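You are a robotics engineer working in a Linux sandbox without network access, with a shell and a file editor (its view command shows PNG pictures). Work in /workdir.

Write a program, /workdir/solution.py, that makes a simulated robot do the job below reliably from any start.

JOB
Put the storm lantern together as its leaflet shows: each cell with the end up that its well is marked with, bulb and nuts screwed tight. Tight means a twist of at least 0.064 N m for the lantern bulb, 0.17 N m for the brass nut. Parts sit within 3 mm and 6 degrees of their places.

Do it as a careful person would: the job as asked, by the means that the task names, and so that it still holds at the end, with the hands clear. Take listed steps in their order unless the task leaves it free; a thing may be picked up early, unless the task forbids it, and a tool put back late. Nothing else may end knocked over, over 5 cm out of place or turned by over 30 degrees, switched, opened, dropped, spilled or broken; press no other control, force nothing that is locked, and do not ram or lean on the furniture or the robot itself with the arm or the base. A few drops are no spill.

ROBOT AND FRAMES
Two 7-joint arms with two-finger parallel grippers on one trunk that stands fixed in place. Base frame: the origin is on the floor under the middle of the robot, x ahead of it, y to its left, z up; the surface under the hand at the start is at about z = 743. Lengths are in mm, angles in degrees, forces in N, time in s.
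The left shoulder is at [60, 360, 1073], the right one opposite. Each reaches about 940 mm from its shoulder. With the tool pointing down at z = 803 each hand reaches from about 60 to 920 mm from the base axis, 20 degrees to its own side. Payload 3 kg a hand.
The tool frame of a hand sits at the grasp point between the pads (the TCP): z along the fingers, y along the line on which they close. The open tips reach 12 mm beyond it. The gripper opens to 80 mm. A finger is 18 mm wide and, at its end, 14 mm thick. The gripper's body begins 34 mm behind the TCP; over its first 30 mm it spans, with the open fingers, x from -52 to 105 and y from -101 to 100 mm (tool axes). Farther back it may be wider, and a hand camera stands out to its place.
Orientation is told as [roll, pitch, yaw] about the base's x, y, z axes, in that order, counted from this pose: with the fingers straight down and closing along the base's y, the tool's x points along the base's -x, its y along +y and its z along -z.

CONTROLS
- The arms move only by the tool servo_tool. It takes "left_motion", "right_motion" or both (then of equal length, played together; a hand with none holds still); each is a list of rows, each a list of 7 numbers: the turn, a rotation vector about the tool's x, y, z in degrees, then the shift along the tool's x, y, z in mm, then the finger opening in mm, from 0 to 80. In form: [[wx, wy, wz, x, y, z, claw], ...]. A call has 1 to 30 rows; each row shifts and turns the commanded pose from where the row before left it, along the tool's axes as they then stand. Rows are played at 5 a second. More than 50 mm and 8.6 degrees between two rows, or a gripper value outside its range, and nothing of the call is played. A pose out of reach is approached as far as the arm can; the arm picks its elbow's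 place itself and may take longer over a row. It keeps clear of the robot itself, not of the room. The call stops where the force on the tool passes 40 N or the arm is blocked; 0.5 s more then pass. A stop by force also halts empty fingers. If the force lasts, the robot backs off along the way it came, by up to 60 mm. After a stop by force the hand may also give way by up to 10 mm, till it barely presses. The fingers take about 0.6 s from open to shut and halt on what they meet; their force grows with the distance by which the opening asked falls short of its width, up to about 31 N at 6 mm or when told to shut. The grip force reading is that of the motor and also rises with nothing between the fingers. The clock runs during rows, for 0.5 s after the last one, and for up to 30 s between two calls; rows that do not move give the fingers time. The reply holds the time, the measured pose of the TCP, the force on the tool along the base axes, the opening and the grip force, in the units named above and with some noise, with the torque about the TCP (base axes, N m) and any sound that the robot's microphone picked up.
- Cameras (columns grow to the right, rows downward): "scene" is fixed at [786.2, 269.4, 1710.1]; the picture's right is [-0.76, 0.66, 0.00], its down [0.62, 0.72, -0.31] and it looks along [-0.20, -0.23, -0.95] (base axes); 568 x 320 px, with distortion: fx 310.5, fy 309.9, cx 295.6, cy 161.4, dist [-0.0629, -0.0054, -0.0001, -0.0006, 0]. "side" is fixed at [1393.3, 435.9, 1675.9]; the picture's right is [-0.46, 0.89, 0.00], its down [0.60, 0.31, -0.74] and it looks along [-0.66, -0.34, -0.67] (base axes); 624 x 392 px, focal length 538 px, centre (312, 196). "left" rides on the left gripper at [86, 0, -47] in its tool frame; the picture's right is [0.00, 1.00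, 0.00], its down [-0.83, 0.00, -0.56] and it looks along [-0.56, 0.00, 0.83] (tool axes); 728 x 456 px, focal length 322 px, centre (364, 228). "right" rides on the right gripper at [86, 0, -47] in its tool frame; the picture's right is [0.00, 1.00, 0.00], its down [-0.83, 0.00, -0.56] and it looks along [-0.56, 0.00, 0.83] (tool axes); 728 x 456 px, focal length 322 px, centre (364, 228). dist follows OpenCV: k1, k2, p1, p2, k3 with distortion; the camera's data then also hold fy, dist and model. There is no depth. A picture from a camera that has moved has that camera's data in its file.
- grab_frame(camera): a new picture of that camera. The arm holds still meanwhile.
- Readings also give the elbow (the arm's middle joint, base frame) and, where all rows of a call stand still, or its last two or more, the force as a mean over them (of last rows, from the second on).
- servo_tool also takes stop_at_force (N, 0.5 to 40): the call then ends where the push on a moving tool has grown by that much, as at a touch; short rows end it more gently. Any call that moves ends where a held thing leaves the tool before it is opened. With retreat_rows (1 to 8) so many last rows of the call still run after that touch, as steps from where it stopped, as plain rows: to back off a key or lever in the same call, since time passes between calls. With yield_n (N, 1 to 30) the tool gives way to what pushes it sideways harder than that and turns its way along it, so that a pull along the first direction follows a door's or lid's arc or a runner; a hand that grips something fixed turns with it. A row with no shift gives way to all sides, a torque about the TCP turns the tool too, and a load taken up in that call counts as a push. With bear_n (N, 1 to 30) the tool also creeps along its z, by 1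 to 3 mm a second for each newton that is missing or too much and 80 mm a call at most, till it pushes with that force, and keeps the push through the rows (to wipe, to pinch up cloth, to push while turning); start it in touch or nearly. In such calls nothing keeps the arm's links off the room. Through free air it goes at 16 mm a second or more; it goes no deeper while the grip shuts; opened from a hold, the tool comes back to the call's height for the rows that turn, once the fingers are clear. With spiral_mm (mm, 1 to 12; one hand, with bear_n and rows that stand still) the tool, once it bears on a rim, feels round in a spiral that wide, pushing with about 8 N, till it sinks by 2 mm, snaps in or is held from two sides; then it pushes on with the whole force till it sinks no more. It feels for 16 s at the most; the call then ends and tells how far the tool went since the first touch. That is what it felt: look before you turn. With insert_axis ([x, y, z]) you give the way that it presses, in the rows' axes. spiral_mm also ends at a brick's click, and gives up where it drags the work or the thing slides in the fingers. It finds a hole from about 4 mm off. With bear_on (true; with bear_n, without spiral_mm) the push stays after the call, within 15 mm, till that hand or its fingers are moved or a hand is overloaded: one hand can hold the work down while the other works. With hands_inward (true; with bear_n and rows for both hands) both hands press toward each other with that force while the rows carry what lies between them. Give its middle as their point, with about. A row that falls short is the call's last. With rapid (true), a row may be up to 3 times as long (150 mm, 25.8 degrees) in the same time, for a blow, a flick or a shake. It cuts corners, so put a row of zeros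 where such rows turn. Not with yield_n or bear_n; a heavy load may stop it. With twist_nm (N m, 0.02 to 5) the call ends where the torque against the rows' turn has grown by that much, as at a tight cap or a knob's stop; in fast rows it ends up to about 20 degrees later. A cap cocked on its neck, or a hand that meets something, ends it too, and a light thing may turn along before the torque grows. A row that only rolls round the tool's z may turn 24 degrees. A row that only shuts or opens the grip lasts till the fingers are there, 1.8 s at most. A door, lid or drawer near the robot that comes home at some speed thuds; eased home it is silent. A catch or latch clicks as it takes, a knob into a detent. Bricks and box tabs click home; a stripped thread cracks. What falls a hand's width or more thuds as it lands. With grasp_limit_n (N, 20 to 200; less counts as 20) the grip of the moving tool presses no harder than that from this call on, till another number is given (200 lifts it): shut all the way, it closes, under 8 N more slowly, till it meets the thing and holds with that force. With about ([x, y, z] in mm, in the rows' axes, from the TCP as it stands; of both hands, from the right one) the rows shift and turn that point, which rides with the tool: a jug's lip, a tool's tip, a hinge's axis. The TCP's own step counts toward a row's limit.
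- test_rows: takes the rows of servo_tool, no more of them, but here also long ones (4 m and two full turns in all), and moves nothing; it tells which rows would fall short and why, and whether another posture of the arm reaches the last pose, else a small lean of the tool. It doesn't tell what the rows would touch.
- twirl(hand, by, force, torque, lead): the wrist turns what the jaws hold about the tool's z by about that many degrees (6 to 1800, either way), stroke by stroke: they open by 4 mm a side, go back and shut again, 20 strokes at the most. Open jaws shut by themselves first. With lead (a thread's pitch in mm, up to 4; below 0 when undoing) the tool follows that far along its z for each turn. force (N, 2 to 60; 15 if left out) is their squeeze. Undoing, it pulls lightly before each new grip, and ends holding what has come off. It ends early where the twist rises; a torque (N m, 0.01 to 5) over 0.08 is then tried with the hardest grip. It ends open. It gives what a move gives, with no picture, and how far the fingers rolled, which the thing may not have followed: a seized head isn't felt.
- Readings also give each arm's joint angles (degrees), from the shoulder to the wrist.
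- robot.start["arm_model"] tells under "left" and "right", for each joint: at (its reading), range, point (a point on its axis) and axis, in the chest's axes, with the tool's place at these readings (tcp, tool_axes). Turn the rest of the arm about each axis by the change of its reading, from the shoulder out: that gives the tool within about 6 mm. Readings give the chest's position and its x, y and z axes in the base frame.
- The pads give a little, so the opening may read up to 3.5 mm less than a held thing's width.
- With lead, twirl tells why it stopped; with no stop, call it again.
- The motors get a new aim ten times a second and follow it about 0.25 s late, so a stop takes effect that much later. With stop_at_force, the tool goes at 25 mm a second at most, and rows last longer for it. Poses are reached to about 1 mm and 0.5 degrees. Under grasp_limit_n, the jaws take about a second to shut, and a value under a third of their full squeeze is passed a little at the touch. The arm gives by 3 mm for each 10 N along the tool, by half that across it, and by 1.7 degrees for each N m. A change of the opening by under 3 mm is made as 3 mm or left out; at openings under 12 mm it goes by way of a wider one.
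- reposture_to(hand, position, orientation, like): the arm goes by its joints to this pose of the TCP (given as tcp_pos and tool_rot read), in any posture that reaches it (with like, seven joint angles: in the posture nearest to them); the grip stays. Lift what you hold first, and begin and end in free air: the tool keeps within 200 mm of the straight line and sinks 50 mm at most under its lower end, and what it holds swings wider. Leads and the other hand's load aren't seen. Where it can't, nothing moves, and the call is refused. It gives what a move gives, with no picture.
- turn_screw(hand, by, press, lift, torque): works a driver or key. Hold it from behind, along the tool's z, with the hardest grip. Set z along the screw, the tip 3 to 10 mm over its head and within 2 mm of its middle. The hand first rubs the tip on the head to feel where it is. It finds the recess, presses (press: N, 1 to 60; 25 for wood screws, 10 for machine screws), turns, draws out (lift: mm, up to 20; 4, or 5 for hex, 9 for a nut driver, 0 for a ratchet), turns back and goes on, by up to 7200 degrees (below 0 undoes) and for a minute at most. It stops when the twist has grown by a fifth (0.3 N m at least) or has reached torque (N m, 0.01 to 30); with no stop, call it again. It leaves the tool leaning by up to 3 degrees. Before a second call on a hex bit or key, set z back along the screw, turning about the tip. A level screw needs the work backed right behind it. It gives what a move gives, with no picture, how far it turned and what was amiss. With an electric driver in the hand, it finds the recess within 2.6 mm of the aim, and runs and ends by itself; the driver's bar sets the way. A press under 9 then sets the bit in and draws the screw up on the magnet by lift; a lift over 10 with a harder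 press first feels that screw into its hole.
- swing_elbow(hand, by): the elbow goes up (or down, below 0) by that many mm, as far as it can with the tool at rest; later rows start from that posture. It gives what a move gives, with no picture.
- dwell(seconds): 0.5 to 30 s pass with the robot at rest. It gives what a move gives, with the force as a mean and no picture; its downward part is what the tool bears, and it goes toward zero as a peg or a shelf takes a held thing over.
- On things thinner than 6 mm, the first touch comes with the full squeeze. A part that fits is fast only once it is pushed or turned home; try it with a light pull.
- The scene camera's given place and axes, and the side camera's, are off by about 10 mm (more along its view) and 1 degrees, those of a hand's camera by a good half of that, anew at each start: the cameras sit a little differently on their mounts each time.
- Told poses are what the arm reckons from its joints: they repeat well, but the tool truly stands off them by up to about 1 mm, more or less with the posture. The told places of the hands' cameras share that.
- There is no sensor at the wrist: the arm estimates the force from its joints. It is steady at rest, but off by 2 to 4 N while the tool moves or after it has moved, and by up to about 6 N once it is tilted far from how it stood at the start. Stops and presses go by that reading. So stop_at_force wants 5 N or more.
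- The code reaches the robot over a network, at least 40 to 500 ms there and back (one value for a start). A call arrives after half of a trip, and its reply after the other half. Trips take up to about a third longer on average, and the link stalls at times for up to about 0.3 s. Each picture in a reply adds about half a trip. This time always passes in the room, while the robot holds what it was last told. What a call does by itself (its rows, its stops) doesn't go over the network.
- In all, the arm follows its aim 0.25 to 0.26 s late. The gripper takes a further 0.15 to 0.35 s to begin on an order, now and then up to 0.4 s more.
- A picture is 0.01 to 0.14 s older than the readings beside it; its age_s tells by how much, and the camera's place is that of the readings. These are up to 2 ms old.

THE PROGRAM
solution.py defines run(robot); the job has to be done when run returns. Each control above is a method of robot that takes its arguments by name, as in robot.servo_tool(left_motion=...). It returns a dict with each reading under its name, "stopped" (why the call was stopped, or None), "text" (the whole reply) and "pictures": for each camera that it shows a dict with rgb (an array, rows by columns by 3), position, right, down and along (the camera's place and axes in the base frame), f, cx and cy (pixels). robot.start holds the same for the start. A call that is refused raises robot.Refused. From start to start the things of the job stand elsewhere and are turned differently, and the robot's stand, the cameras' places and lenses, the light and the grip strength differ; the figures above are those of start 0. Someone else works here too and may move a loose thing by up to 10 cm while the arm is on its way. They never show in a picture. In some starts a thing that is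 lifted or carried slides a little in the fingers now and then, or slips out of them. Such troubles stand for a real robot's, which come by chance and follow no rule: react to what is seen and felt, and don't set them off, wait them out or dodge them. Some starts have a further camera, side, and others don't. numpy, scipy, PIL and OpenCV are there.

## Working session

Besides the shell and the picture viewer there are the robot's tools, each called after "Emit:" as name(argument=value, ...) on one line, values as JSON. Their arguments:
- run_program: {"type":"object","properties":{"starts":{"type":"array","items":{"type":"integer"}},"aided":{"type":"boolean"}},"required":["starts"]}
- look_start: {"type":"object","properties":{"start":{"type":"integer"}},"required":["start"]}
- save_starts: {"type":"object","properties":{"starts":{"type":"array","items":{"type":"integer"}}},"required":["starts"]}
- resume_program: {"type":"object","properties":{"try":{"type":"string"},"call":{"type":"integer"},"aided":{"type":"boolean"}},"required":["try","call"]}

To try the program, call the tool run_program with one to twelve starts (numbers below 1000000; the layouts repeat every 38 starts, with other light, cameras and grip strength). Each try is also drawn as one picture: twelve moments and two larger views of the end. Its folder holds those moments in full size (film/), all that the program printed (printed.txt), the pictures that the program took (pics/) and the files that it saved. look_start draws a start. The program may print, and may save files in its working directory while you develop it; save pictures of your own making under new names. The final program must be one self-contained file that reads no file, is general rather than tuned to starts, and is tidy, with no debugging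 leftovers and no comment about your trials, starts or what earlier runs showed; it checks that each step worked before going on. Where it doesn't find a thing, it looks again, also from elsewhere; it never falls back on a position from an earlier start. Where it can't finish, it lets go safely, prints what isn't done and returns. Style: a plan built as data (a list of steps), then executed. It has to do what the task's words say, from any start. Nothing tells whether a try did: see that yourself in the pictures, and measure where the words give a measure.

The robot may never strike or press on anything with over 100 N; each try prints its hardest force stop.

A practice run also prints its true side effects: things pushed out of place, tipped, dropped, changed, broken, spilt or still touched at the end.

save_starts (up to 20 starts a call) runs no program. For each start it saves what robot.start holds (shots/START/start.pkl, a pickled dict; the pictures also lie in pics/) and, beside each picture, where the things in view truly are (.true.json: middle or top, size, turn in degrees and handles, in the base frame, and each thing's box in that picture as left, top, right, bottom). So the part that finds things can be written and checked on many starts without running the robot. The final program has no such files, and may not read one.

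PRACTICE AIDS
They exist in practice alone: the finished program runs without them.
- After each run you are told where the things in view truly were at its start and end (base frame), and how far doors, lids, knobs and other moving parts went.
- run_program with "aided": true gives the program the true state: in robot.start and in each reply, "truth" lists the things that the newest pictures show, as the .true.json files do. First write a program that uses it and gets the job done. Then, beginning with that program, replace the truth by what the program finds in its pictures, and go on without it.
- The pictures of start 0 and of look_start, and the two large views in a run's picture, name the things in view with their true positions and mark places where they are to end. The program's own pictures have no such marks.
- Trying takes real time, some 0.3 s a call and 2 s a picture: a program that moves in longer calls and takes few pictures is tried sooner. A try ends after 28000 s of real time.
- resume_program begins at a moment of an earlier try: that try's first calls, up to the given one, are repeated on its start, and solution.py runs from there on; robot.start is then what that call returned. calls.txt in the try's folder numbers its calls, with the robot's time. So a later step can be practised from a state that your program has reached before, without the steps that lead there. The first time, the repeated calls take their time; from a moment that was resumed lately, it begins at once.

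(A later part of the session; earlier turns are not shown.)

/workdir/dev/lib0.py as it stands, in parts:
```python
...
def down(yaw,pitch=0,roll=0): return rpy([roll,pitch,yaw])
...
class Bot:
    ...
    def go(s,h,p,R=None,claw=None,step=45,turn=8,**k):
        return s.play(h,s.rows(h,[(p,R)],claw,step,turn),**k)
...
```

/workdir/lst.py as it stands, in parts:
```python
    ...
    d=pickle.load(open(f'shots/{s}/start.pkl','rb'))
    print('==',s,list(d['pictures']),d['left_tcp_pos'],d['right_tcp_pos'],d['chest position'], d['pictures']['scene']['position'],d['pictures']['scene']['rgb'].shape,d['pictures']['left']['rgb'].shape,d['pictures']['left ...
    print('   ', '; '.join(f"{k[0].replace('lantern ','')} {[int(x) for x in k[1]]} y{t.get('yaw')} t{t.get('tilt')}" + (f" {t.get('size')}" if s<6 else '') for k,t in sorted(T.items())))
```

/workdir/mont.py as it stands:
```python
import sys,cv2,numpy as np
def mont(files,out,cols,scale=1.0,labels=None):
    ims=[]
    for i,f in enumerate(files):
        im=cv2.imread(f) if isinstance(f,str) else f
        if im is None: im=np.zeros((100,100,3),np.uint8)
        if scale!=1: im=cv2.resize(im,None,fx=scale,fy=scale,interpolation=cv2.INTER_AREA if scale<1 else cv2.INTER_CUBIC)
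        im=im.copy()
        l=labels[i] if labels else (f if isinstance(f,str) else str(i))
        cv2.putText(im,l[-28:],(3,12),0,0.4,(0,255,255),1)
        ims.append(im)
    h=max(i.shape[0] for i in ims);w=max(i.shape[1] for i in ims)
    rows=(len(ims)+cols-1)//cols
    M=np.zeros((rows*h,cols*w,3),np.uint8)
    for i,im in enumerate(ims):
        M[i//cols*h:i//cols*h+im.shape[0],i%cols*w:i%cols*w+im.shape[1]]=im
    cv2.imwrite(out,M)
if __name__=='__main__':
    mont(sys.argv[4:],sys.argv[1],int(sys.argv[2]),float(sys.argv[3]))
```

```bash
cd /workdir; grep -v "^grab" runs/005_start0/printed.txt | cut -c1-230 | head -16; python3 -c "
import cv2,glob
from mont import mont
fs=sorted(glob.glob('runs/005_start0/pics/*_right.png'))[1:]
fs+=sorted(glob.glob('runs/005_start0/pics/*_left.png'))[1:]
mont([cv2.rotate(cv2.imread(f),cv2.ROTATE_180) for f in fs],'/tmp/a.png',3,0.9,fs)
"
```

```text
[1.6] left n=5 {} pos [480.0, 119.3, 1150.2] rot [0.2, 0.0, 0.0] F [0.9, 1.4, 0.0] T [-0.16, 0.14, -0.1] w 79.9 0.0 stop None pics [] q [10.6, -14.3, 17.6, 121.8, 4.3, 72.0, 26.3] 1.3s
[2.5] left n=1 {} pos [480.5, 120.5, 1150.2] rot [0.0, 0.0, 0.0] F [0.2, 1.3, 0.7] T [-0.15, 0.11, -0.09] w 79.9 0.2 stop None pics [] q [10.5, -14.4, 17.4, 121.9, 4.5, 71.9, 26.0] 0.6s
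[5.8] right n=13 {} pos [480.1, -82.6, 1254.4] rot [0.0, -55.8, 89.9] F [1.5, 0.0, 3.1] T [-0.14, 0.24, 0.52] w 79.9 0.0 stop None pics [] q [42.4, -24.1, -19.6, 128.5, 50.9, 59.5, -88.6] 2.6s
[6.7] right n=1 {} pos [480.2, -82.9, 1254.3] rot [0.1, -55.8, 89.7] F [1.7, -0.2, 3.1] T [-0.05, 0.14, 0.6] w 79.9 0.1 stop None pics [] q [42.4, -24.1, -19.7, 128.5, 51.0, 59.4, -88.5] 1.1s
[8.8] left n=6 {} pos [479.8, 119.7, 1150.1] rot [0.0, 0.3, 44.9] F [2.9, 1.0, 0.7] T [-0.07, 0.26, -0.1] w 79.9 0.0 stop None pics [] q [5.8, -14.8, 21.6, 121.9, 6.0, 72.1, 69.8] 1.6s
[9.6] left n=1 {} pos [480.0, 119.8, 1150.3] rot [0.0, -0.3, 45.3] F [1.3, 0.5, 1.5] T [-0.02, 0.14, -0.08] w 79.9 0.1 stop None pics [] q [5.8, -14.9, 21.9, 122.0, 5.4, 71.9, 70.6] 0.7s
[11.7] left n=6 {} pos [480.5, 120.4, 1149.7] rot [0.1, 0.0, 89.9] F [-1.1, 0.2, 0.7] T [0.01, -0.11, -0.14] w 79.9 0.2 stop None pics [] q [0.7, -15.3, 26.2, 121.9, 7.1, 72.1, 113.8] 1.5s
[12.6] left n=1 {} pos [479.8, 119.7, 1149.6] rot [0.1, 0.1, 89.6] F [-1.1, 0.8, 0.6] T [-0.06, -0.12, -0.13] w 79.9 0.1 stop None pics [] q [0.8, -15.4, 26.2, 121.9, 7.2, 72.1, 113.6] 0.8s
[15.5] left n=6 {} pos [479.0, 120.8, 1150.5] rot [-0.2, 0.2, 135.1] F [1.8, -0.4, 0.5] T [0.06, 0.14, -0.16] w 79.9 0.0 stop None pics [] q [-71.0, -72.9, 60.2, 116.5, 60.3, 106.9, 118.5] 2.0s
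[17.1] left n=1 {} pos [481.1, 119.4, 1149.6] rot [0.3, 0.2, 135.1] F [0.3, 0.5, 1.2] T [-0.05, 0.1, -0.13] w 79.9 0.1 stop None pics [] q [-71.3, -72.5, 60.6, 116.1, 60.5, 106.9, 118.6] 1.2s
[18.4] left n=6 {} pos [480.4, 120.1, 1150.2] rot [-0.1, 0.1, 144.3] F [0.8, 1.3, 2.0] T [-0.21, 0.09, -0.11] w 79.9 0.0 stop None pics [] q [-90.8, -98.7, 46.1, 113.9, 79.0, 133.3, 118.8] 1.0s
[19.3] left n=5 {} pos [480.3, 121.9, 1150.1] rot [0.0, 0.1, 144.3] F [-0.2, -1.1, 2.1] T [0.03, -0.04, -0.15] w 79.9 0.2 stop None pics [] q [-90.8, -98.6, 46.2, 114.0, 78.9, 133.3, 118.6] 0.7s
[25.2] left n=25 {} pos [480.0, 119.2, 1150.8] rot [-0.3, 0.0, -45.0] F [0.9, -0.9, -0.1] T [0.04, 0.15, -0.15] w 79.9 0.1 stop None pics [] q [-65.4, -62.9, 62.9, 117.0, 53.5, 99.1, -57.1] 4.6s
[26.0] left n=1 {} pos [479.6, 120.9, 1149.7] rot [0.3, 0.0, -44.9] F [-0.4, -1.1, 2.5] T [0.09, 0.03, -0.07] w 79.9 0.1 stop None pics [] q [-65.3, -63.3, 62.9, 117.4, 53.4, 98.7, -57.0] 0.9s
[28.1] left n=6 {} pos [480.5, 119.9, 1149.9] rot [-0.2, 0.1, -90.3] F [0.2, 0.6, -0.2] T [-0.15, 0.02, -0.09] w 79.9 0.2 stop None pics [] q [-60.4, -54.5, 64.3, 117.9, 47.1, 92.5, -97.9] 1.5s
[29.0] left n=1 {} pos [479.9, 118.8, 1150.1] rot [-0.1, 0.1, -89.6] F [1.5, 1.2, 0.0] T [-0.18, 0.19, -0.1] w 79.9 0.0 stop None pics [] q [-60.4, -54.7, 64.2, 117.9, 47.3, 92.6, -97.1] 0.6s
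```

View /tmp/a.png

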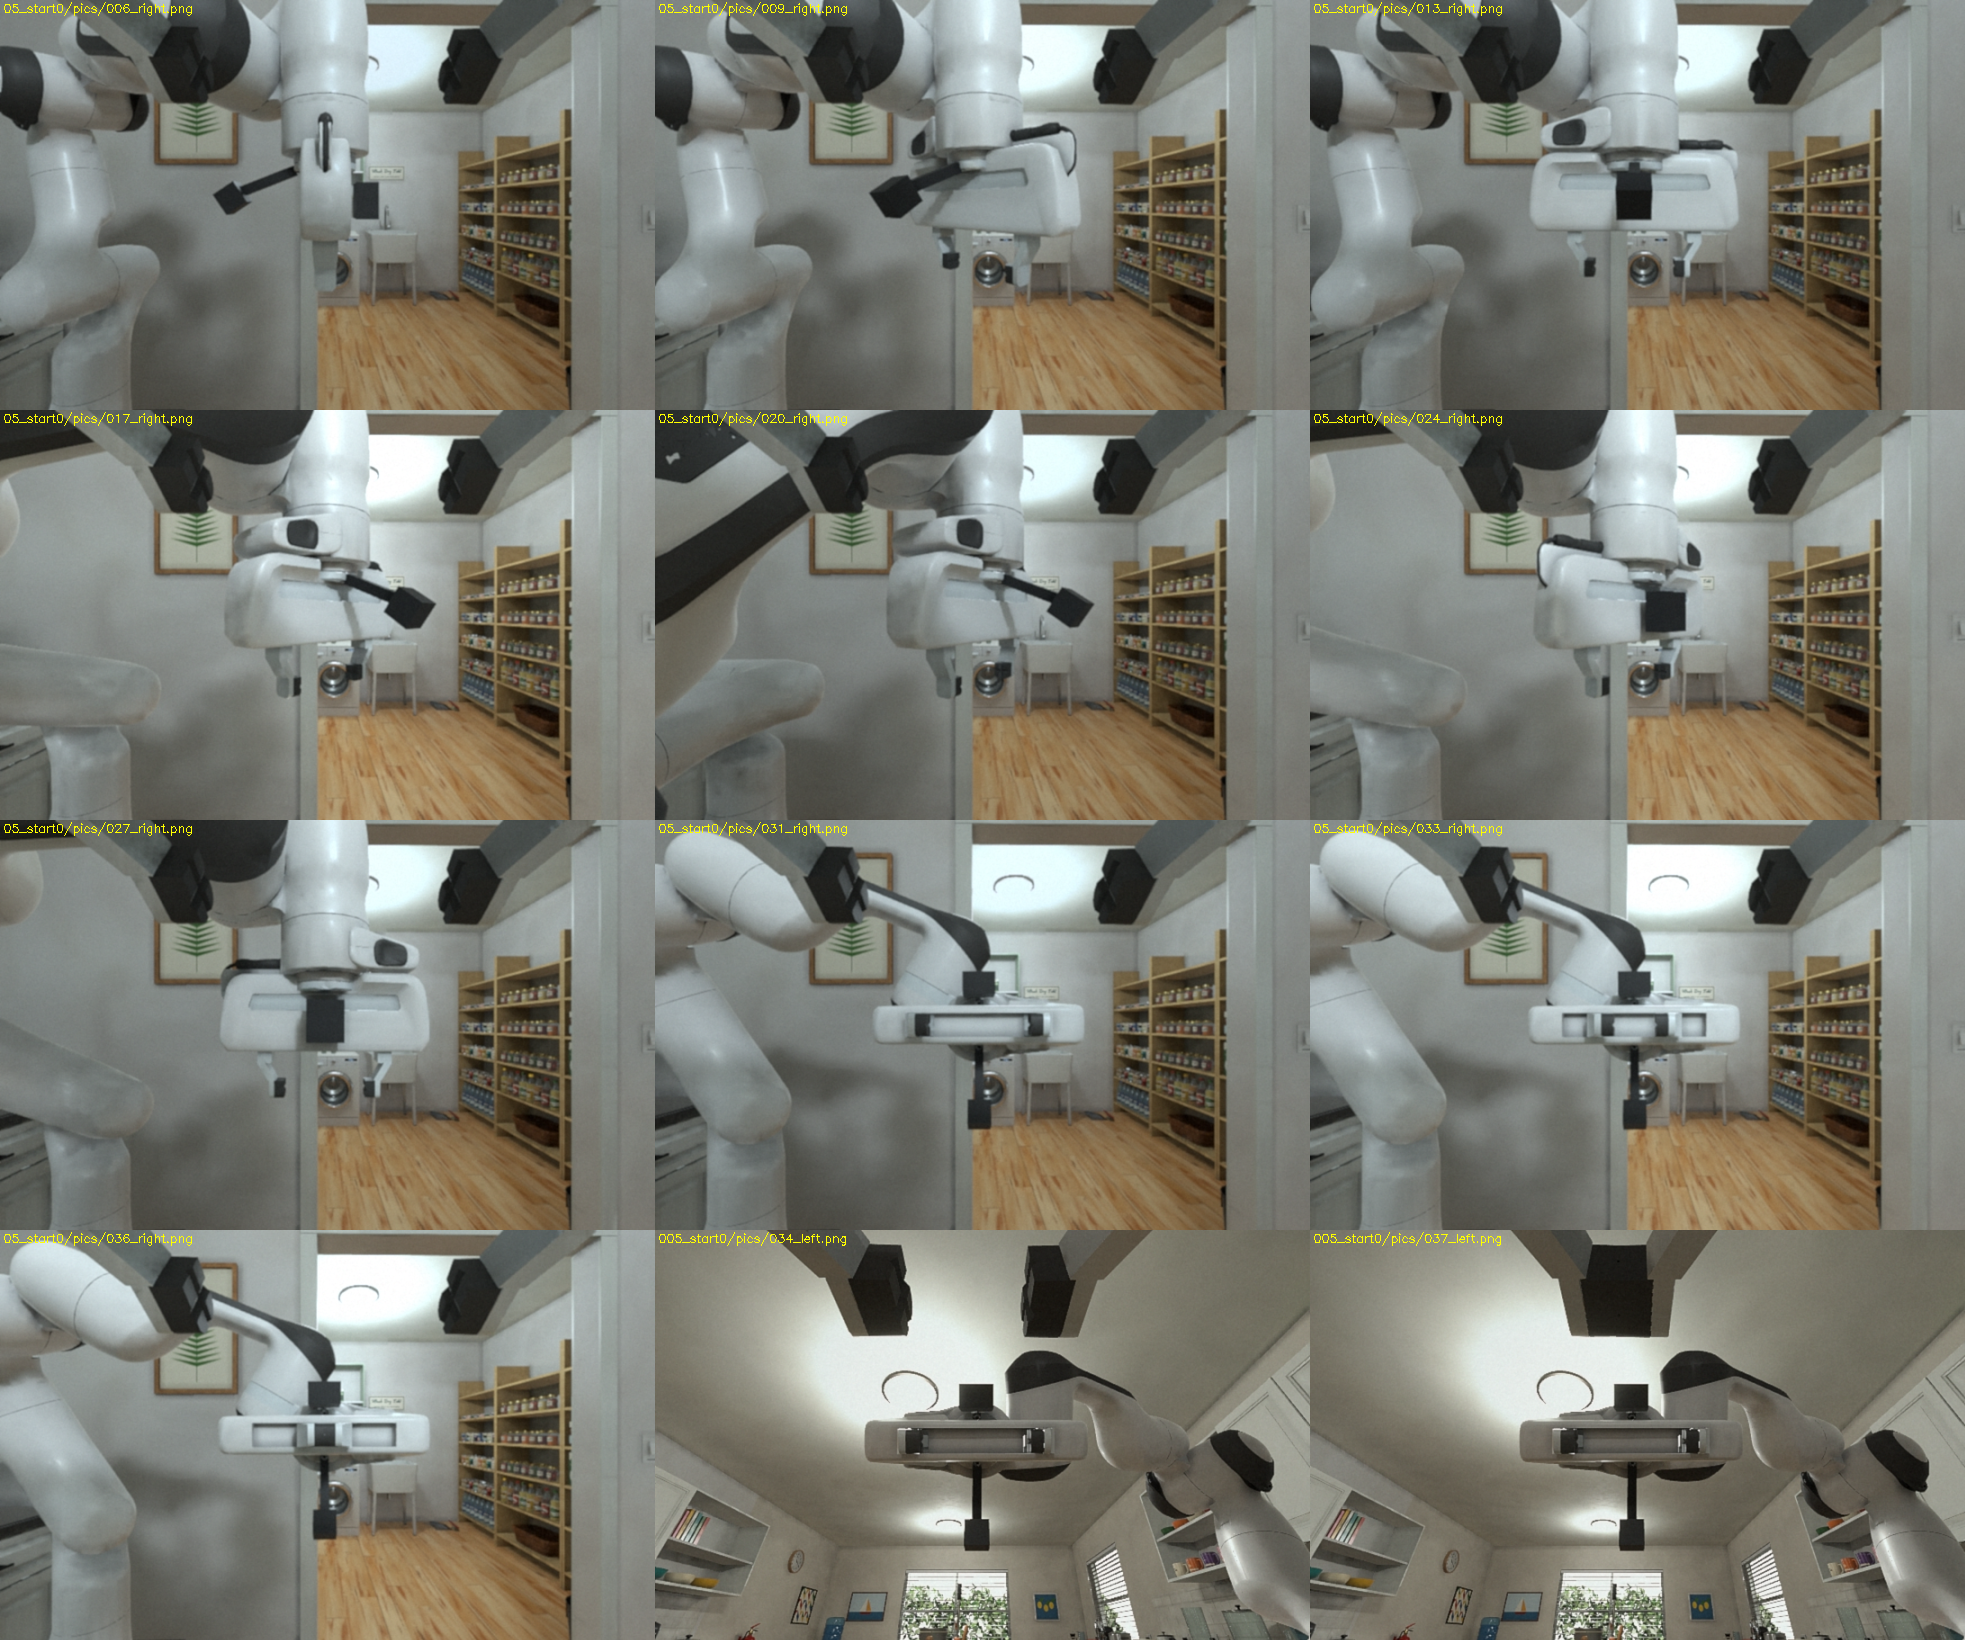

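```bash
cd /workdir; cat > dev/view.py <<'E'
import cv2,json,numpy as np
def load(f):
    d=json.load(open(f.replace('.png','.json'))); d={k:(np.array(v,float) if isinstance(v,list) else v) for k,v in d.items()}
    d['rgb']=cv2.imread(f)[...,::-1].copy(); return d
def proj(c,P):
    d=np.asarray(P,float)-c['position']; z=d@c['along']
    return np.stack([c['cx']+c['f']*(d@c['right'])/z,c['cy']+c['f']*(d@c['down'])/z],-1)
def ortho(c,o,ex,ey,xr,yr,s=4,grid=10):
    xs=np.arange(xr[0],xr[1],1/s); ys=np.arange(yr[0],yr[1],1/s)
    X,Y=np.meshgrid(xs,ys); P=np.array(o)+X[...,None]*np.array(ex)+Y[...,None]*np.array(ey)
    uv=(proj(c,P)-0.5).astype(np.float32)
    im=cv2.remap(c['rgb'][...,::-1].copy(),uv[...,0],uv[...,1],cv2.INTER_CUBIC)
    if grid:
        o2=im.copy()
        for x in range(int(np.ceil(xr[0]/grid))*grid,xr[1],grid):
            u=int((x-xr[0])*s); cv2.line(o2,(u,0),(u,im.shape[0]),(0,0,255) if x%50==0 else (0,255,255),1)
        for y in range(int(np.ceil(yr[0]/grid))*grid,yr[1],grid):
            u=int((y-yr[0])*s); cv2.line(o2,(0,u),(im.shape[1],u),(0,0,255) if y%50==0 else (0,255,255),1)
        im=cv2.addWeighted(im,.75,o2,.25,0)
        for x in range(int(np.ceil(xr[0]/grid))*grid,xr[1],grid):
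            if x%20==0: cv2.putText(im,str(x),(int((x-xr[0])*s)-8,im.shape[0]-4),0,.35,(0,255,255),1)
        for y in range(int(np.ceil(yr[0]/grid))*grid,yr[1],grid):
            if y%20==0: cv2.putText(im,str(y),(2,int((y-yr[0])*s)+3),0,.35,(0,255,255),1)
    return im
E
python3 -c "
import sys; sys.path.insert(0,'dev')
from view import *; from mont import mont
d='runs/005_start0/pics/'
a=ortho(load(d+'006_right.png'),[480.5,120.5,1150.2],[-1,0,0],[0,0,-1],(-120,120),(-170,30))
b=ortho(load(d+'013_right.png'),[479.8,119.7,1149.6],[-1,0,0],[0,0,-1],(-120,120),(-170,30))
c=ortho(load(d+'033_right.png'),[479.9,60.2+36,1209.7],[1,0,0],[0,0,-1],(-120,120),(-80,120))
e=ortho(load(d+'027_right.png'),[479.9,118.8,1150.1],[1,0,0],[0,0,-1],(-120,120),(-170,30))
mont([a,b,c,e],'/tmp/a.png',2)
"
```

```text
(no output)
```

View /tmp/a.png

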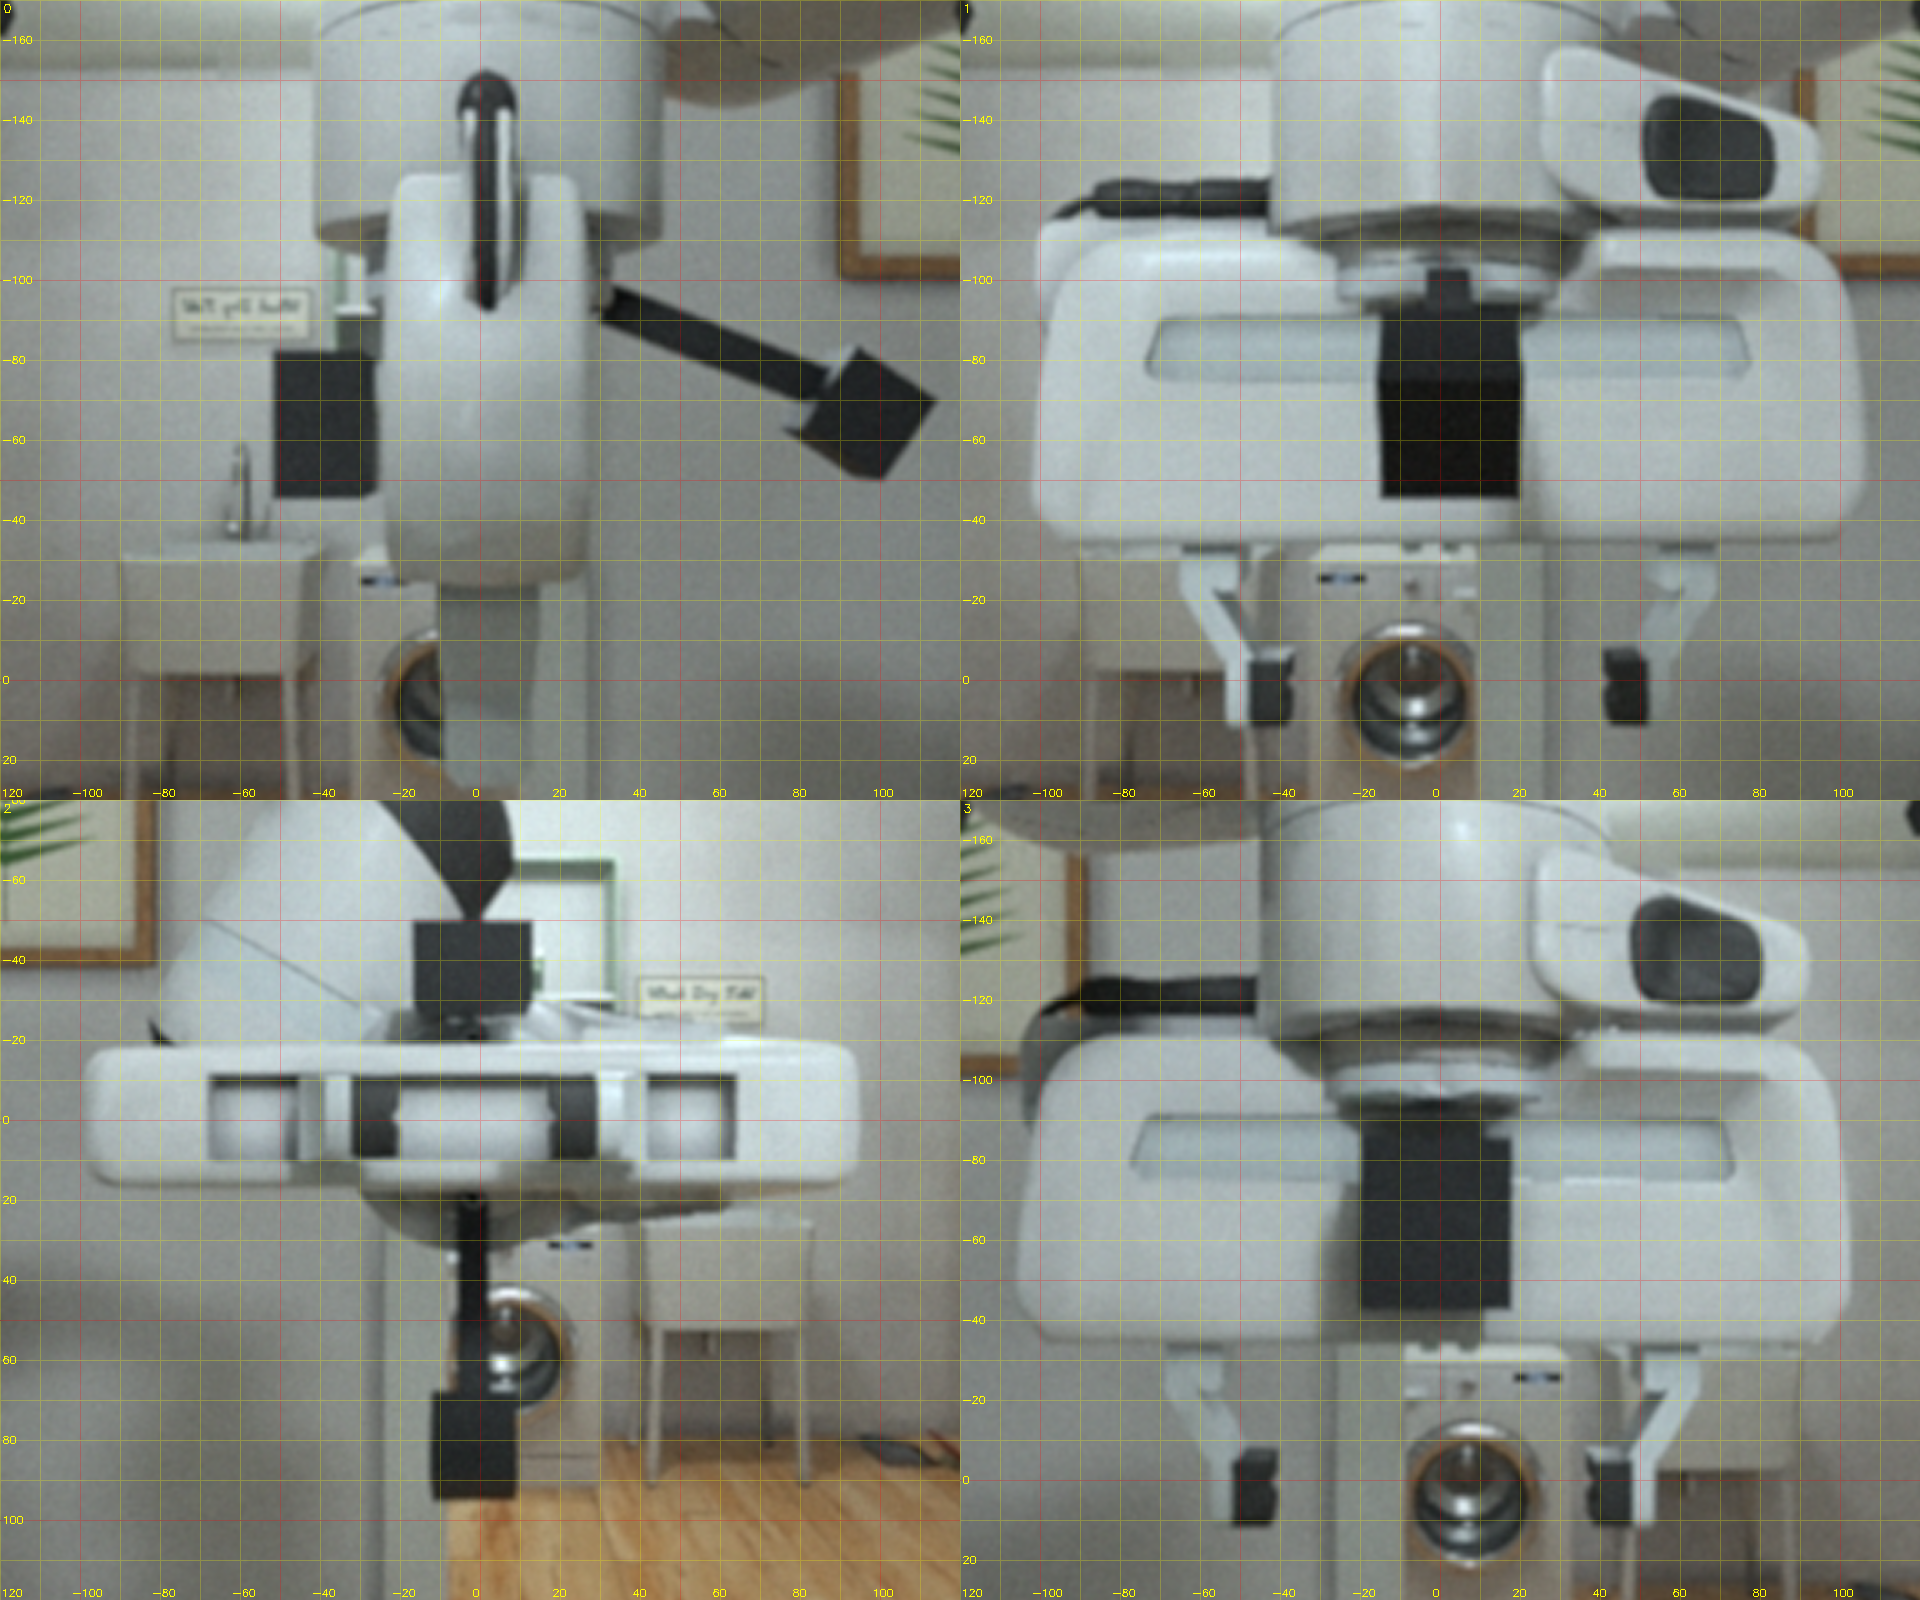

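```bash
cd /workdir; cat > dev/ba.py <<'E'
import sys,glob; sys.path.insert(0,'dev')
from view import *
from scipy.spatial.transform import Rotation as Rot
from scipy.optimize import least_squares
def corr(c,x):
    R=np.c_[c['right'],c['down'],c['along']]
    R2=R@Rot.from_rotvec(x[:3],degrees=True).as_matrix()
    d=dict(c); d['position']=c['position']+R@x[3:6]; d['right'],d['down'],d['along']=R2.T
    if len(x)>6: d['f']=c['f']*(1+x[6]/100)
    return d
def rays(c,uv):
    d=c['along']+(uv[:,:1]-c['cx'])/c['f']*c['right']+(uv[:,1:]-c['cy'])/c['f']*c['down']
    return d/np.linalg.norm(d,axis=1,keepdims=True)
def ba(cs,freef=False):
    sift=cv2.SIFT_create(contrastThreshold=0.015)
    m=np.full((456,728),255,np.uint8); m[320:,:270]=0; m[320:,470:]=0
    F=[sift.detectAndCompute(cv2.cvtColor(c['rgb'],cv2.COLOR_RGB2GRAY),m) for c in cs]
    M=[]
    for i in range(len(cs)):
        for j in range(i):
            if np.linalg.norm(cs[i]['position']-cs[j]['position'])<15: continue
            ms=cv2.BFMatcher().knnMatch(F[i][1],F[j][1],k=2)
            g=[a for a,b in ms if a.distance<.7*b.distance]
            if len(g)>3: M.append((i,j,np.array([F[i][0][a.queryIdx].pt for a in g])+.25,np.array([F[j][0][a.trainIdx].pt for a in g])+.25))
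    def res(x):
        C=[corr(c,x) for c in cs]; r=[]
        for i,j,a,b in M:
            ra,rb=rays(C[i],a),rays(C[j],b); t=C[i]['position']-C[j]['position']; t/=np.linalg.norm(t)
            n=np.cross(t,rb); na=np.cross(t,ra)
            r.append(322*np.sum(ra*n,1)/np.sqrt(np.sum(n*n,1)+np.sum(na*na,1)))
        return np.concatenate(r)
    x=np.zeros(7 if freef else 6)
    for s in (10,3,1,.5): x=least_squares(res,x,loss='cauchy',f_scale=s).x
    r=res(x); print(len(r),(abs(r)<1).sum(),np.median(abs(r)),x.round(2))
    return x
if __name__=='__main__':
    for h in ('right','left'):
        fs=sorted(glob.glob(f'runs/004_start0/pics/*_{h}.png'))
        if h=='right': fs+=sorted(glob.glob(f'runs/003_start0/pics/*_{h}.png'))[1:]
        cs=[load(f) for f in fs]
        ba(cs); ba(cs,True)
E
python3 dev/ba.py; python3 -c "import cv2,numpy,scipy;print(cv2.__version__,numpy.__version__,scipy.__version__)"
```

```text
4288 1864 6.821030297059028 [ 0.18 -0.56 -0.01  0.37 -0.77 -2.91]
4288 4288 0.00048389224390769513 [ 2.75600000e+01 -1.23100000e+01  2.96000000e+00  4.39066799e+06
  1.05738664e+07 -1.96883683e+07  1.37125347e+07]
1312 200 40.833990186894184 [ 1.11 -2.12 -0.57  0.72  7.8  28.67]
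1312 1312 0.0006433603066357159 [ 2.38900000e+01 -2.19600000e+01 -1.06800000e+01  9.47377657e+06
  8.50619476e+06 -2.00578579e+07  1.73967732e+07]
4.12.0 2.3.5 1.16.1
```

```bash
cd /workdir; python3 -c "
import sys; sys.path.insert(0,'dev')
from ba import *; from mont import mont
x=np.array([ 0.18,-0.56,-0.01,0.37,-0.77,-2.91])
L=lambda n:corr(load(f'runs/004_start0/pics/{n}_right.png'),x)
def ax(y): a=np.radians(y); return np.array([np.cos(a),np.sin(a),0]),np.array([np.sin(a),-np.cos(a),0])
ex,ey=ax(-73); Z=np.array([0,0,-1])
B=np.array([562,-34,743.])
ims=[ortho(L('003'),B+[0,0,50],ex,ey,(-80,80),(-60,60)),ortho(L('011'),B+[0,0,50],ex,ey,(-80,80),(-60,60)),ortho(L('007'),B+[0,0,50],ex,ey,(-80,80),(-60,60))]
ex,ey=ax(-17);B=np.array([733,-149,743.])
ims+=[ortho(L('018'),B+[0,0,26],ex,ey,(-80,80),(-60,60)),ortho(L('022'),B+[0,0,26],ex,ey,(-80,80),(-60,60)),ortho(L('022'),B,ex,Z,(-80,80),(-80,40))]
ex,ey=ax(63);B=np.array([355,-87,743.])
ims+=[ortho(L('026'),B+[0,0,10],ex,ey,(-80,80),(-60,60)),ortho(L('029'),B+[0,0,10],ex,ey,(-80,80),(-60,60)),ortho(L('033'),B,ex,Z,(-80,80),(-80,40))]
mont(ims,'/tmp/a.png',3)
"
```

```text
(no output)
```

View /tmp/a.png

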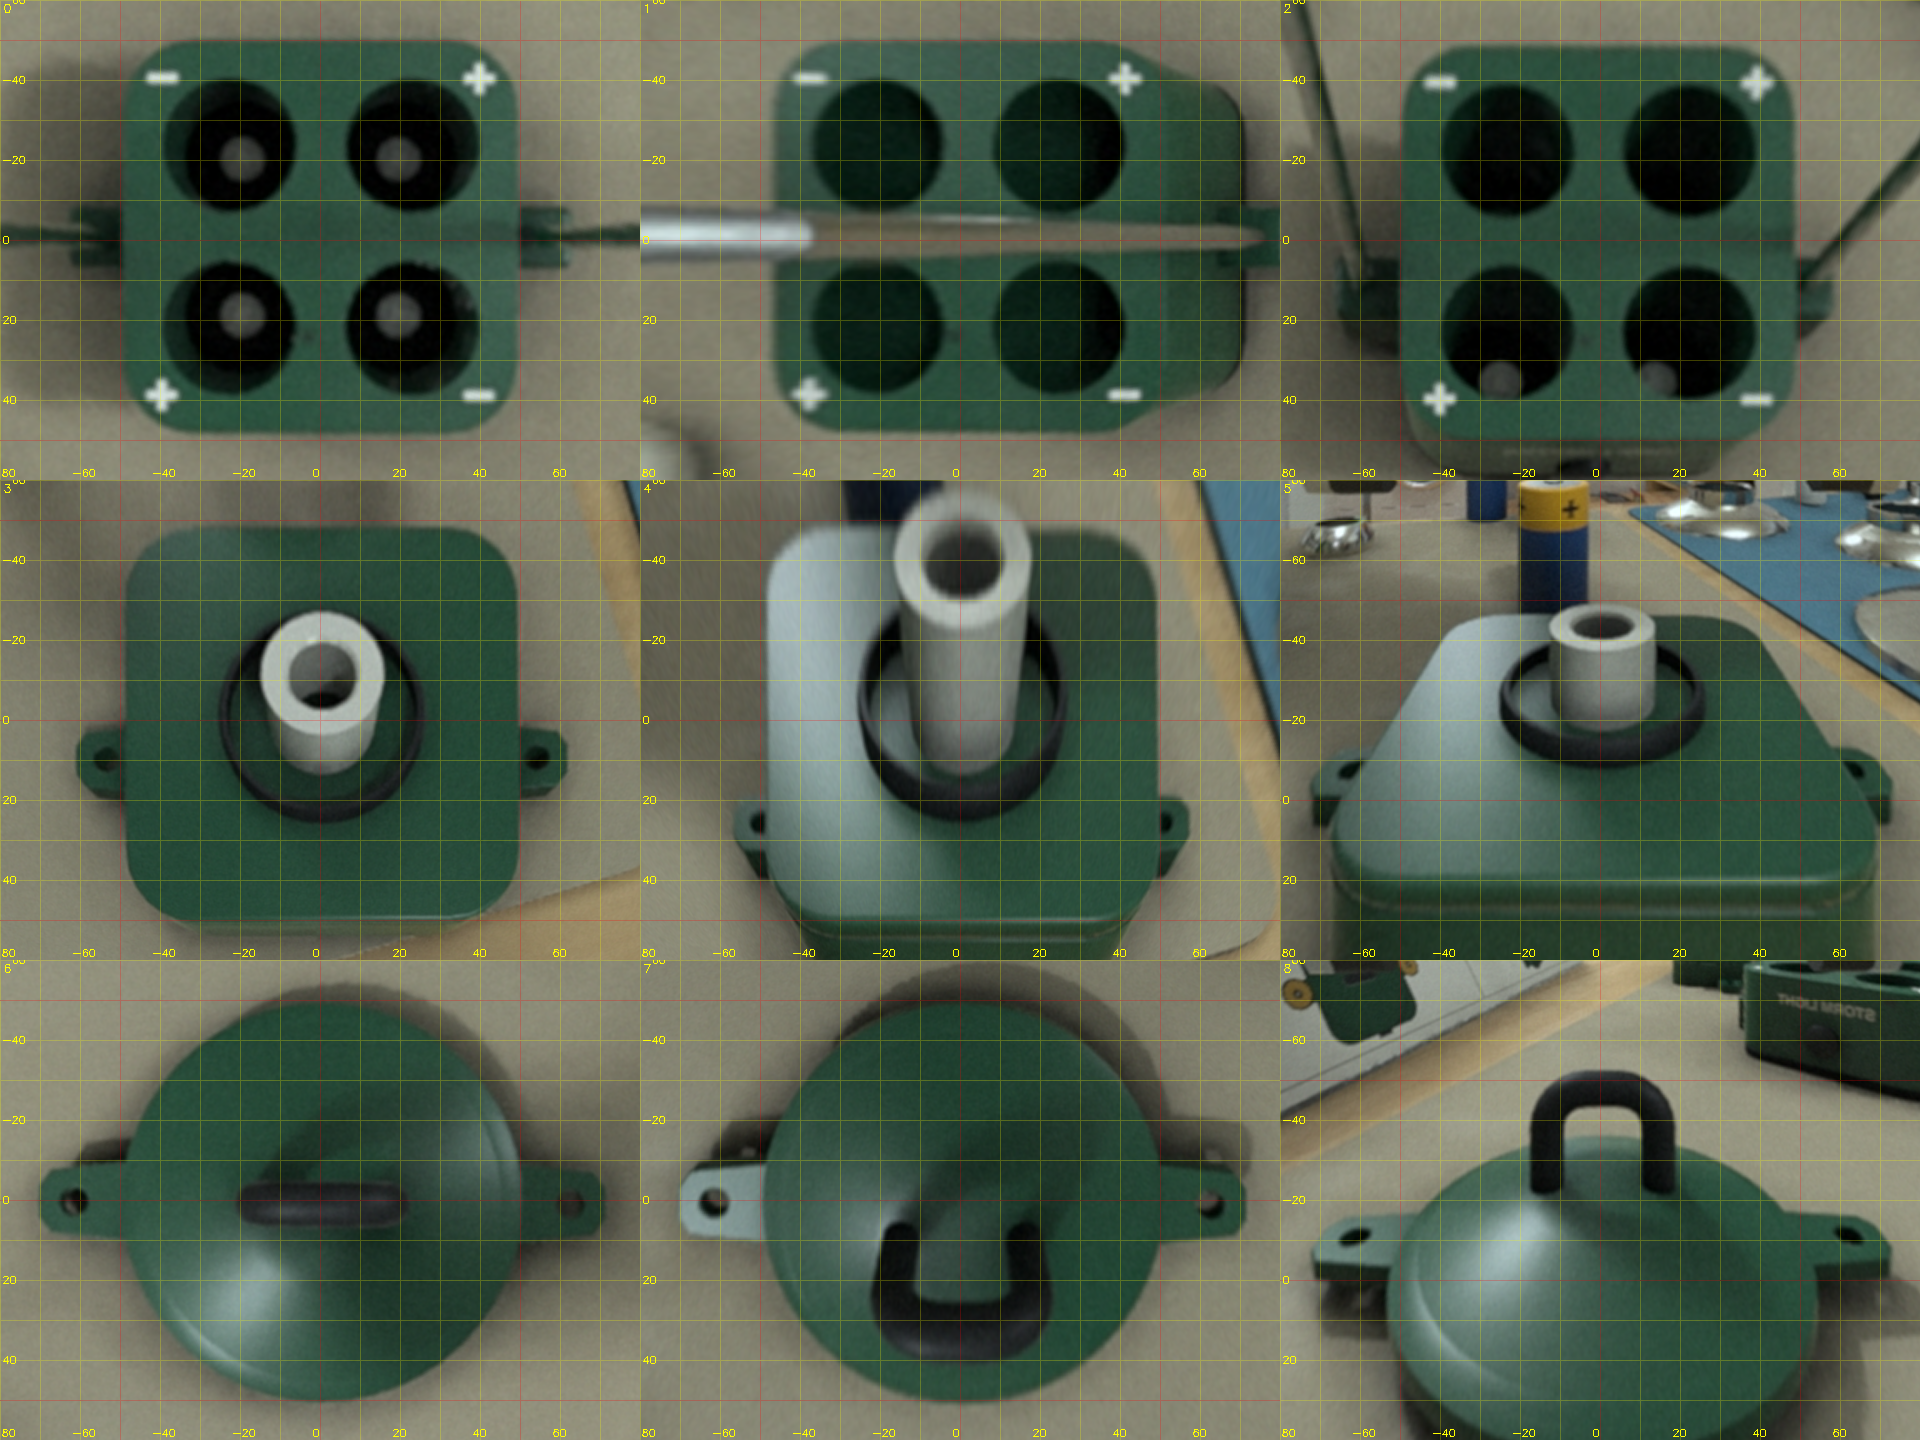

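```bash
cd /workdir; cat > dev/e4.py <<'E'
def run(robot):
    b=Bot(robot); h='right'
    def pr(tag,l):
        b.last=l
        print(tag,l['t'],l[h+'_tcp_pos'],l[h+'_tool_rot'],'F',l[h+'_contact_force'],'T',l[h+'_wrist_torque'],'w',l[h+'_grip_width'],l[h+'_finger_force'],l[h+'_joint angles'],l['stopped'])
    pr('go',b.go(h,[560,-100,1000],down(0)))
    for i in range(3): pr('z',robot.servo_tool(right_motion=[[0,0,0,0,0,0,80]]))
    for i in range(2): pr('dw',robot.dwell(seconds=1))
    for d in (.2,.2,.2,-.2,-.2,-.2,-.5,.5): pr(f'y{d}',robot.servo_tool(right_motion=[[0,0,0,0,d,0,80],[0,0,0,0,0,0,80]]))
    pr('fast+3',robot.servo_tool(right_motion=[[0,0,0,0,40,0,80]]*2+[[0,0,0,0,0,0,80]]*3))
    pr('dw',robot.dwell(seconds=1))
    pr('out',robot.servo_tool(right_motion=[[0,0,0,-45,0,0,80]]*8)); print(b.last['text'][-400:])
    pr('back',robot.servo_tool(right_motion=[[0,0,0,45,0,0,80]]*8))
    print(robot.test_rows(right_motion=[[0,0,0,-400,0,0,80]]))
    print(robot.test_rows(right_motion=[[0,0,0,-40,0,0,80]]))
    t=time.time()
    pr('rep',robot.reposture_to(hand=h,position=[560,-100,1050],orientation=[0,0,170],like=[27,15,0,110,0,55,-145])); print(b.last['text'][-300:],time.time()-t)
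    pr('dw',robot.dwell(seconds=1))
    pr('rep',robot.reposture_to(hand=h,position=[560,-100,1050],orientation=[0,0,-80],like=[27,15,0,110,0,55,107])); print(time.time()-t)
    pr('rep',robot.reposture_to(hand=h,position=[480,-30,1100],orientation=[90,0,0])); print(time.time()-t)
    pr('rep',robot.reposture_to(hand=h,position=[560,-100,1050],orientation=[0,0,0],like=[27,15,0,110,0,55,27])); print(time.time()-t)
    for i in range(4): pr('roll',robot.servo_tool(right_motion=[[0,0,8*(-1)**i,0,0,0,80]]*8+[[0,0,0,0,0,0,80]]*3))
    for tw in (.03,.06,.1,.2):
        pr(f'twist {tw}',robot.servo_tool(right_motion=[[0,0,4,0,0,0,80]]*15,twist_nm=tw))
        pr(f'twist {tw}',robot.servo_tool(right_motion=[[0,0,-4,0,0,0,80]]*15,twist_nm=tw))
    try:
        pr('twirl',robot.twirl(hand=h,by=200,force=15,torque=.07,lead=1)); print(b.last['text'][-500:])
    except robot.Refused as e: print(e)
E
cat dev/lib0.py dev/e4.py > solution.py
```

```text
(no output)
```

Emit:
run_program(starts=[0], aided=true)

```text
start 0: the program ran to its end; ended at 80 s after 38 calls; force stops 0; side effects: none; picture: runs/006_start0/film.png
truly, at the start (base frame, mm): lantern base middle [562.0, -34.0, 829.0], turned -73.0 degrees; lantern cell middle [792.0, 155.0, 774.0], turned 101.0 degrees; lantern cell middle [731.0, 157.0, 774.0], turned 51.0 degrees; lantern cell middle [765.0, 93.0, 774.0], turned -156.0 degrees; lantern cell middle [745.0, -35.0, 774.0], turned 150.0 degrees; battery lid middle [733.0, -149.0, 765.0], turned -17.0 degrees; reflector cone middle [631.0, 104.0, 751.0], turned -74.0 degrees; lantern globe middle [339.0, 145.0, 781.0], turned 129.0 degrees; lantern hood middle [355.0, -87.0, 770.0], turned 63.0 degrees; lantern bulb middle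 [442.0, 67.0, 758.0], turned 10.0 degrees; brass nut middle [423.0, 129.0, 751.0], turned 75.0 degrees; brass nut middle [352.0, 65.0, 751.0], turned -94.0 degrees; storm lantern leaflet middle [525.0, -369.0, 873.0], turned 170.0 degrees; spinner crank middle [700.0, -564.0, 1028.0], turned to 0.0 degrees (shut 0.0, open 360.0)
truly, at the end (base frame, mm): lantern base middle [562.0, -34.0, 829.0], turned -73.0 degrees; lantern cell middle [792.0, 155.0, 774.0], turned 101.0 degrees; lantern cell middle [731.0, 157.0, 774.0], turned 51.0 degrees; lantern cell middle [765.0, 93.0, 774.0], turned -156.0 degrees; lantern cell middle [745.0, -35.0, 774.0], turned 150.0 degrees; battery lid middle [733.0, -149.0, 765.0], turned -17.0 degrees; reflector cone middle [631.0, 104.0, 751.0], turned -74.0 degrees; lantern globe middle [339.0, 145.0, 781.0], turned 129.0 degrees; lantern hood middle [355.0, -87.0, 770.0], turned 63.0 degrees; lantern bulb middle [442.0, 67.0, 758.0], turned 10.0 degrees; brass nut middle [423.0, 129.0, 751.0], turned 75.0 degrees; brass nut middle [352.0, 65.0, 751.0], turned -94.0 degrees; storm lantern leaflet middle [525.0, -369.0, 873.0], turned 170.0 degrees
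truly, parts that move: spinner crank turns from 0 (shut) to 360 (open) degrees: 0 at the start, 0 to 0 on the way, 0 at the end
.2] F [0.1, -0.1, 1.6] T [-0.16, 0.13, 0.12] w 79.9 0.1 [23.0, 3.9, 4.5, 116.8, -0.1, 59.4, 29.8] stopped in row 2 (right hand): the torque grew by the amount asked; the commanded pose is now the measured one
twist 0.03 60.4 [560.0, -100.0, 1049.9] [0.1, 0.2, -0.8] F [-1.3, 0.0, 1.0] T [0.01, -0.08, -0.01] w 79.9 0.0 [22.9, 3.9, 4.6, 116.8, -0.2, 59.4, 28.4] stopped in row 2 (right hand): the torque grew by the amount asked; the commanded pose is now the measured one
twist 0.06 61.7 [560.0, -100.1, 1049.9] [0.1, 0.2, -8.1] F [1.9, 0.5, 0.5] T [0.17, 0.11, 0.17] w 79.9 0.1 [23.0, 3.9, 4.5, 116.9, -0.2, 59.3, 35.7] stopped in row 4 (right hand): the torque grew by the amount asked; the commanded pose is now the measured one
twist 0.06 62.7 [560.1, -100.1, 1049.8] [0.1, 0.2, -7.2] F [0.4, 1.3, 0.2] T [-0.2, 0.3, 0.0] w 79.9 0.0 [23.0, 3.9, 4.5, 116.9, -0.2, 59.4, 34.8] stopped in row 2 (right hand): the torque grew by the amount asked; the commanded pose is now the measured one
twist 0.1 63.9 [560.1, -100.2, 1049.8] [0.1, 0.2, -13.4] F [-0.2, -0.2, -0.2] T [0.23, 0.17, 0.04] w 79.9 0.1 [23.1, 3.9, 4.4, 116.9, -0.2, 59.3, 40.9] stopped in row 3 (right hand): the torque grew by the amount asked; the commanded pose is now the measured one
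twist 0.1 67.4 [559.9, -100.1, 1049.8] [0.2, 0.3, 37.7] F [0.0, 1.5, 1.6] T [-0.09, 0.16, 0.13] w 79.9 0.0 [21.3, 4.0, 6.3, 116.7, -0.4, 59.6, -9.9] stopped in row 15 (right hand): the torque grew by the amount asked; the commanded pose is now the measured one
twist 0.2 71.0 [559.8, -100.1, 1049.6] [-0.3, 0.4, -22.6] F [0.9, 1.0, 2.0] T [0.03, 0.21, 0.11] w 79.9 0.1 [22.7, 4.1, 4.9, 116.6, -0.3, 59.8, 50.3] None
twist 0.2 75.1 [559.7, -99.8, 1049.6] [0.0, 0.4, 37.8] F [0.6, 0.3, 1.5] T [0.07, 0.15, 0.21] w 79.9 0.0 [20.6, 4.0, 7.0, 116.7, -0.7, 59.6, -9.8] None
twirl 80.0 [559.7, -99.8, 1049.6] [0.0, 0.4, 37.8] F [0.7, 0.3, 1.6] T [0.08, 0.14, 0.22] w 0.0 0.0 [20.6, 4.0, 7.0, 116.7, -0.7, 59.6, -9.8] the jaws are shut, and hold nothing
ht_tcp_pos: [559.7, -99.8, 1049.6]
right_tool_rot: [0.0, 0.4, 37.8]
right_contact_force: [0.7, 0.3, 1.6]
right_mean force: [0.56, 0.37, 1.46]
right_wrist_torque: [0.08, 0.14, 0.22]
right_grip_width: 0.0
right_finger_force: 0.0
right_joint angles: [20.6, 4.0, 7.0, 116.7, -0.7, 59.6, -9.8]
right_elbow: [154.0, -314.1, 1382.0]
chest position: [0.0, 0.1, 1073.1]
chest axes: [[1.0, 0.0, 0.0], [0.0, 1.0, 0.0], [0.0, 0.0, 1.0]]
fingers rolled: 0.0
strokes: 0
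stopped: the jaws are shut, and hold nothing
```

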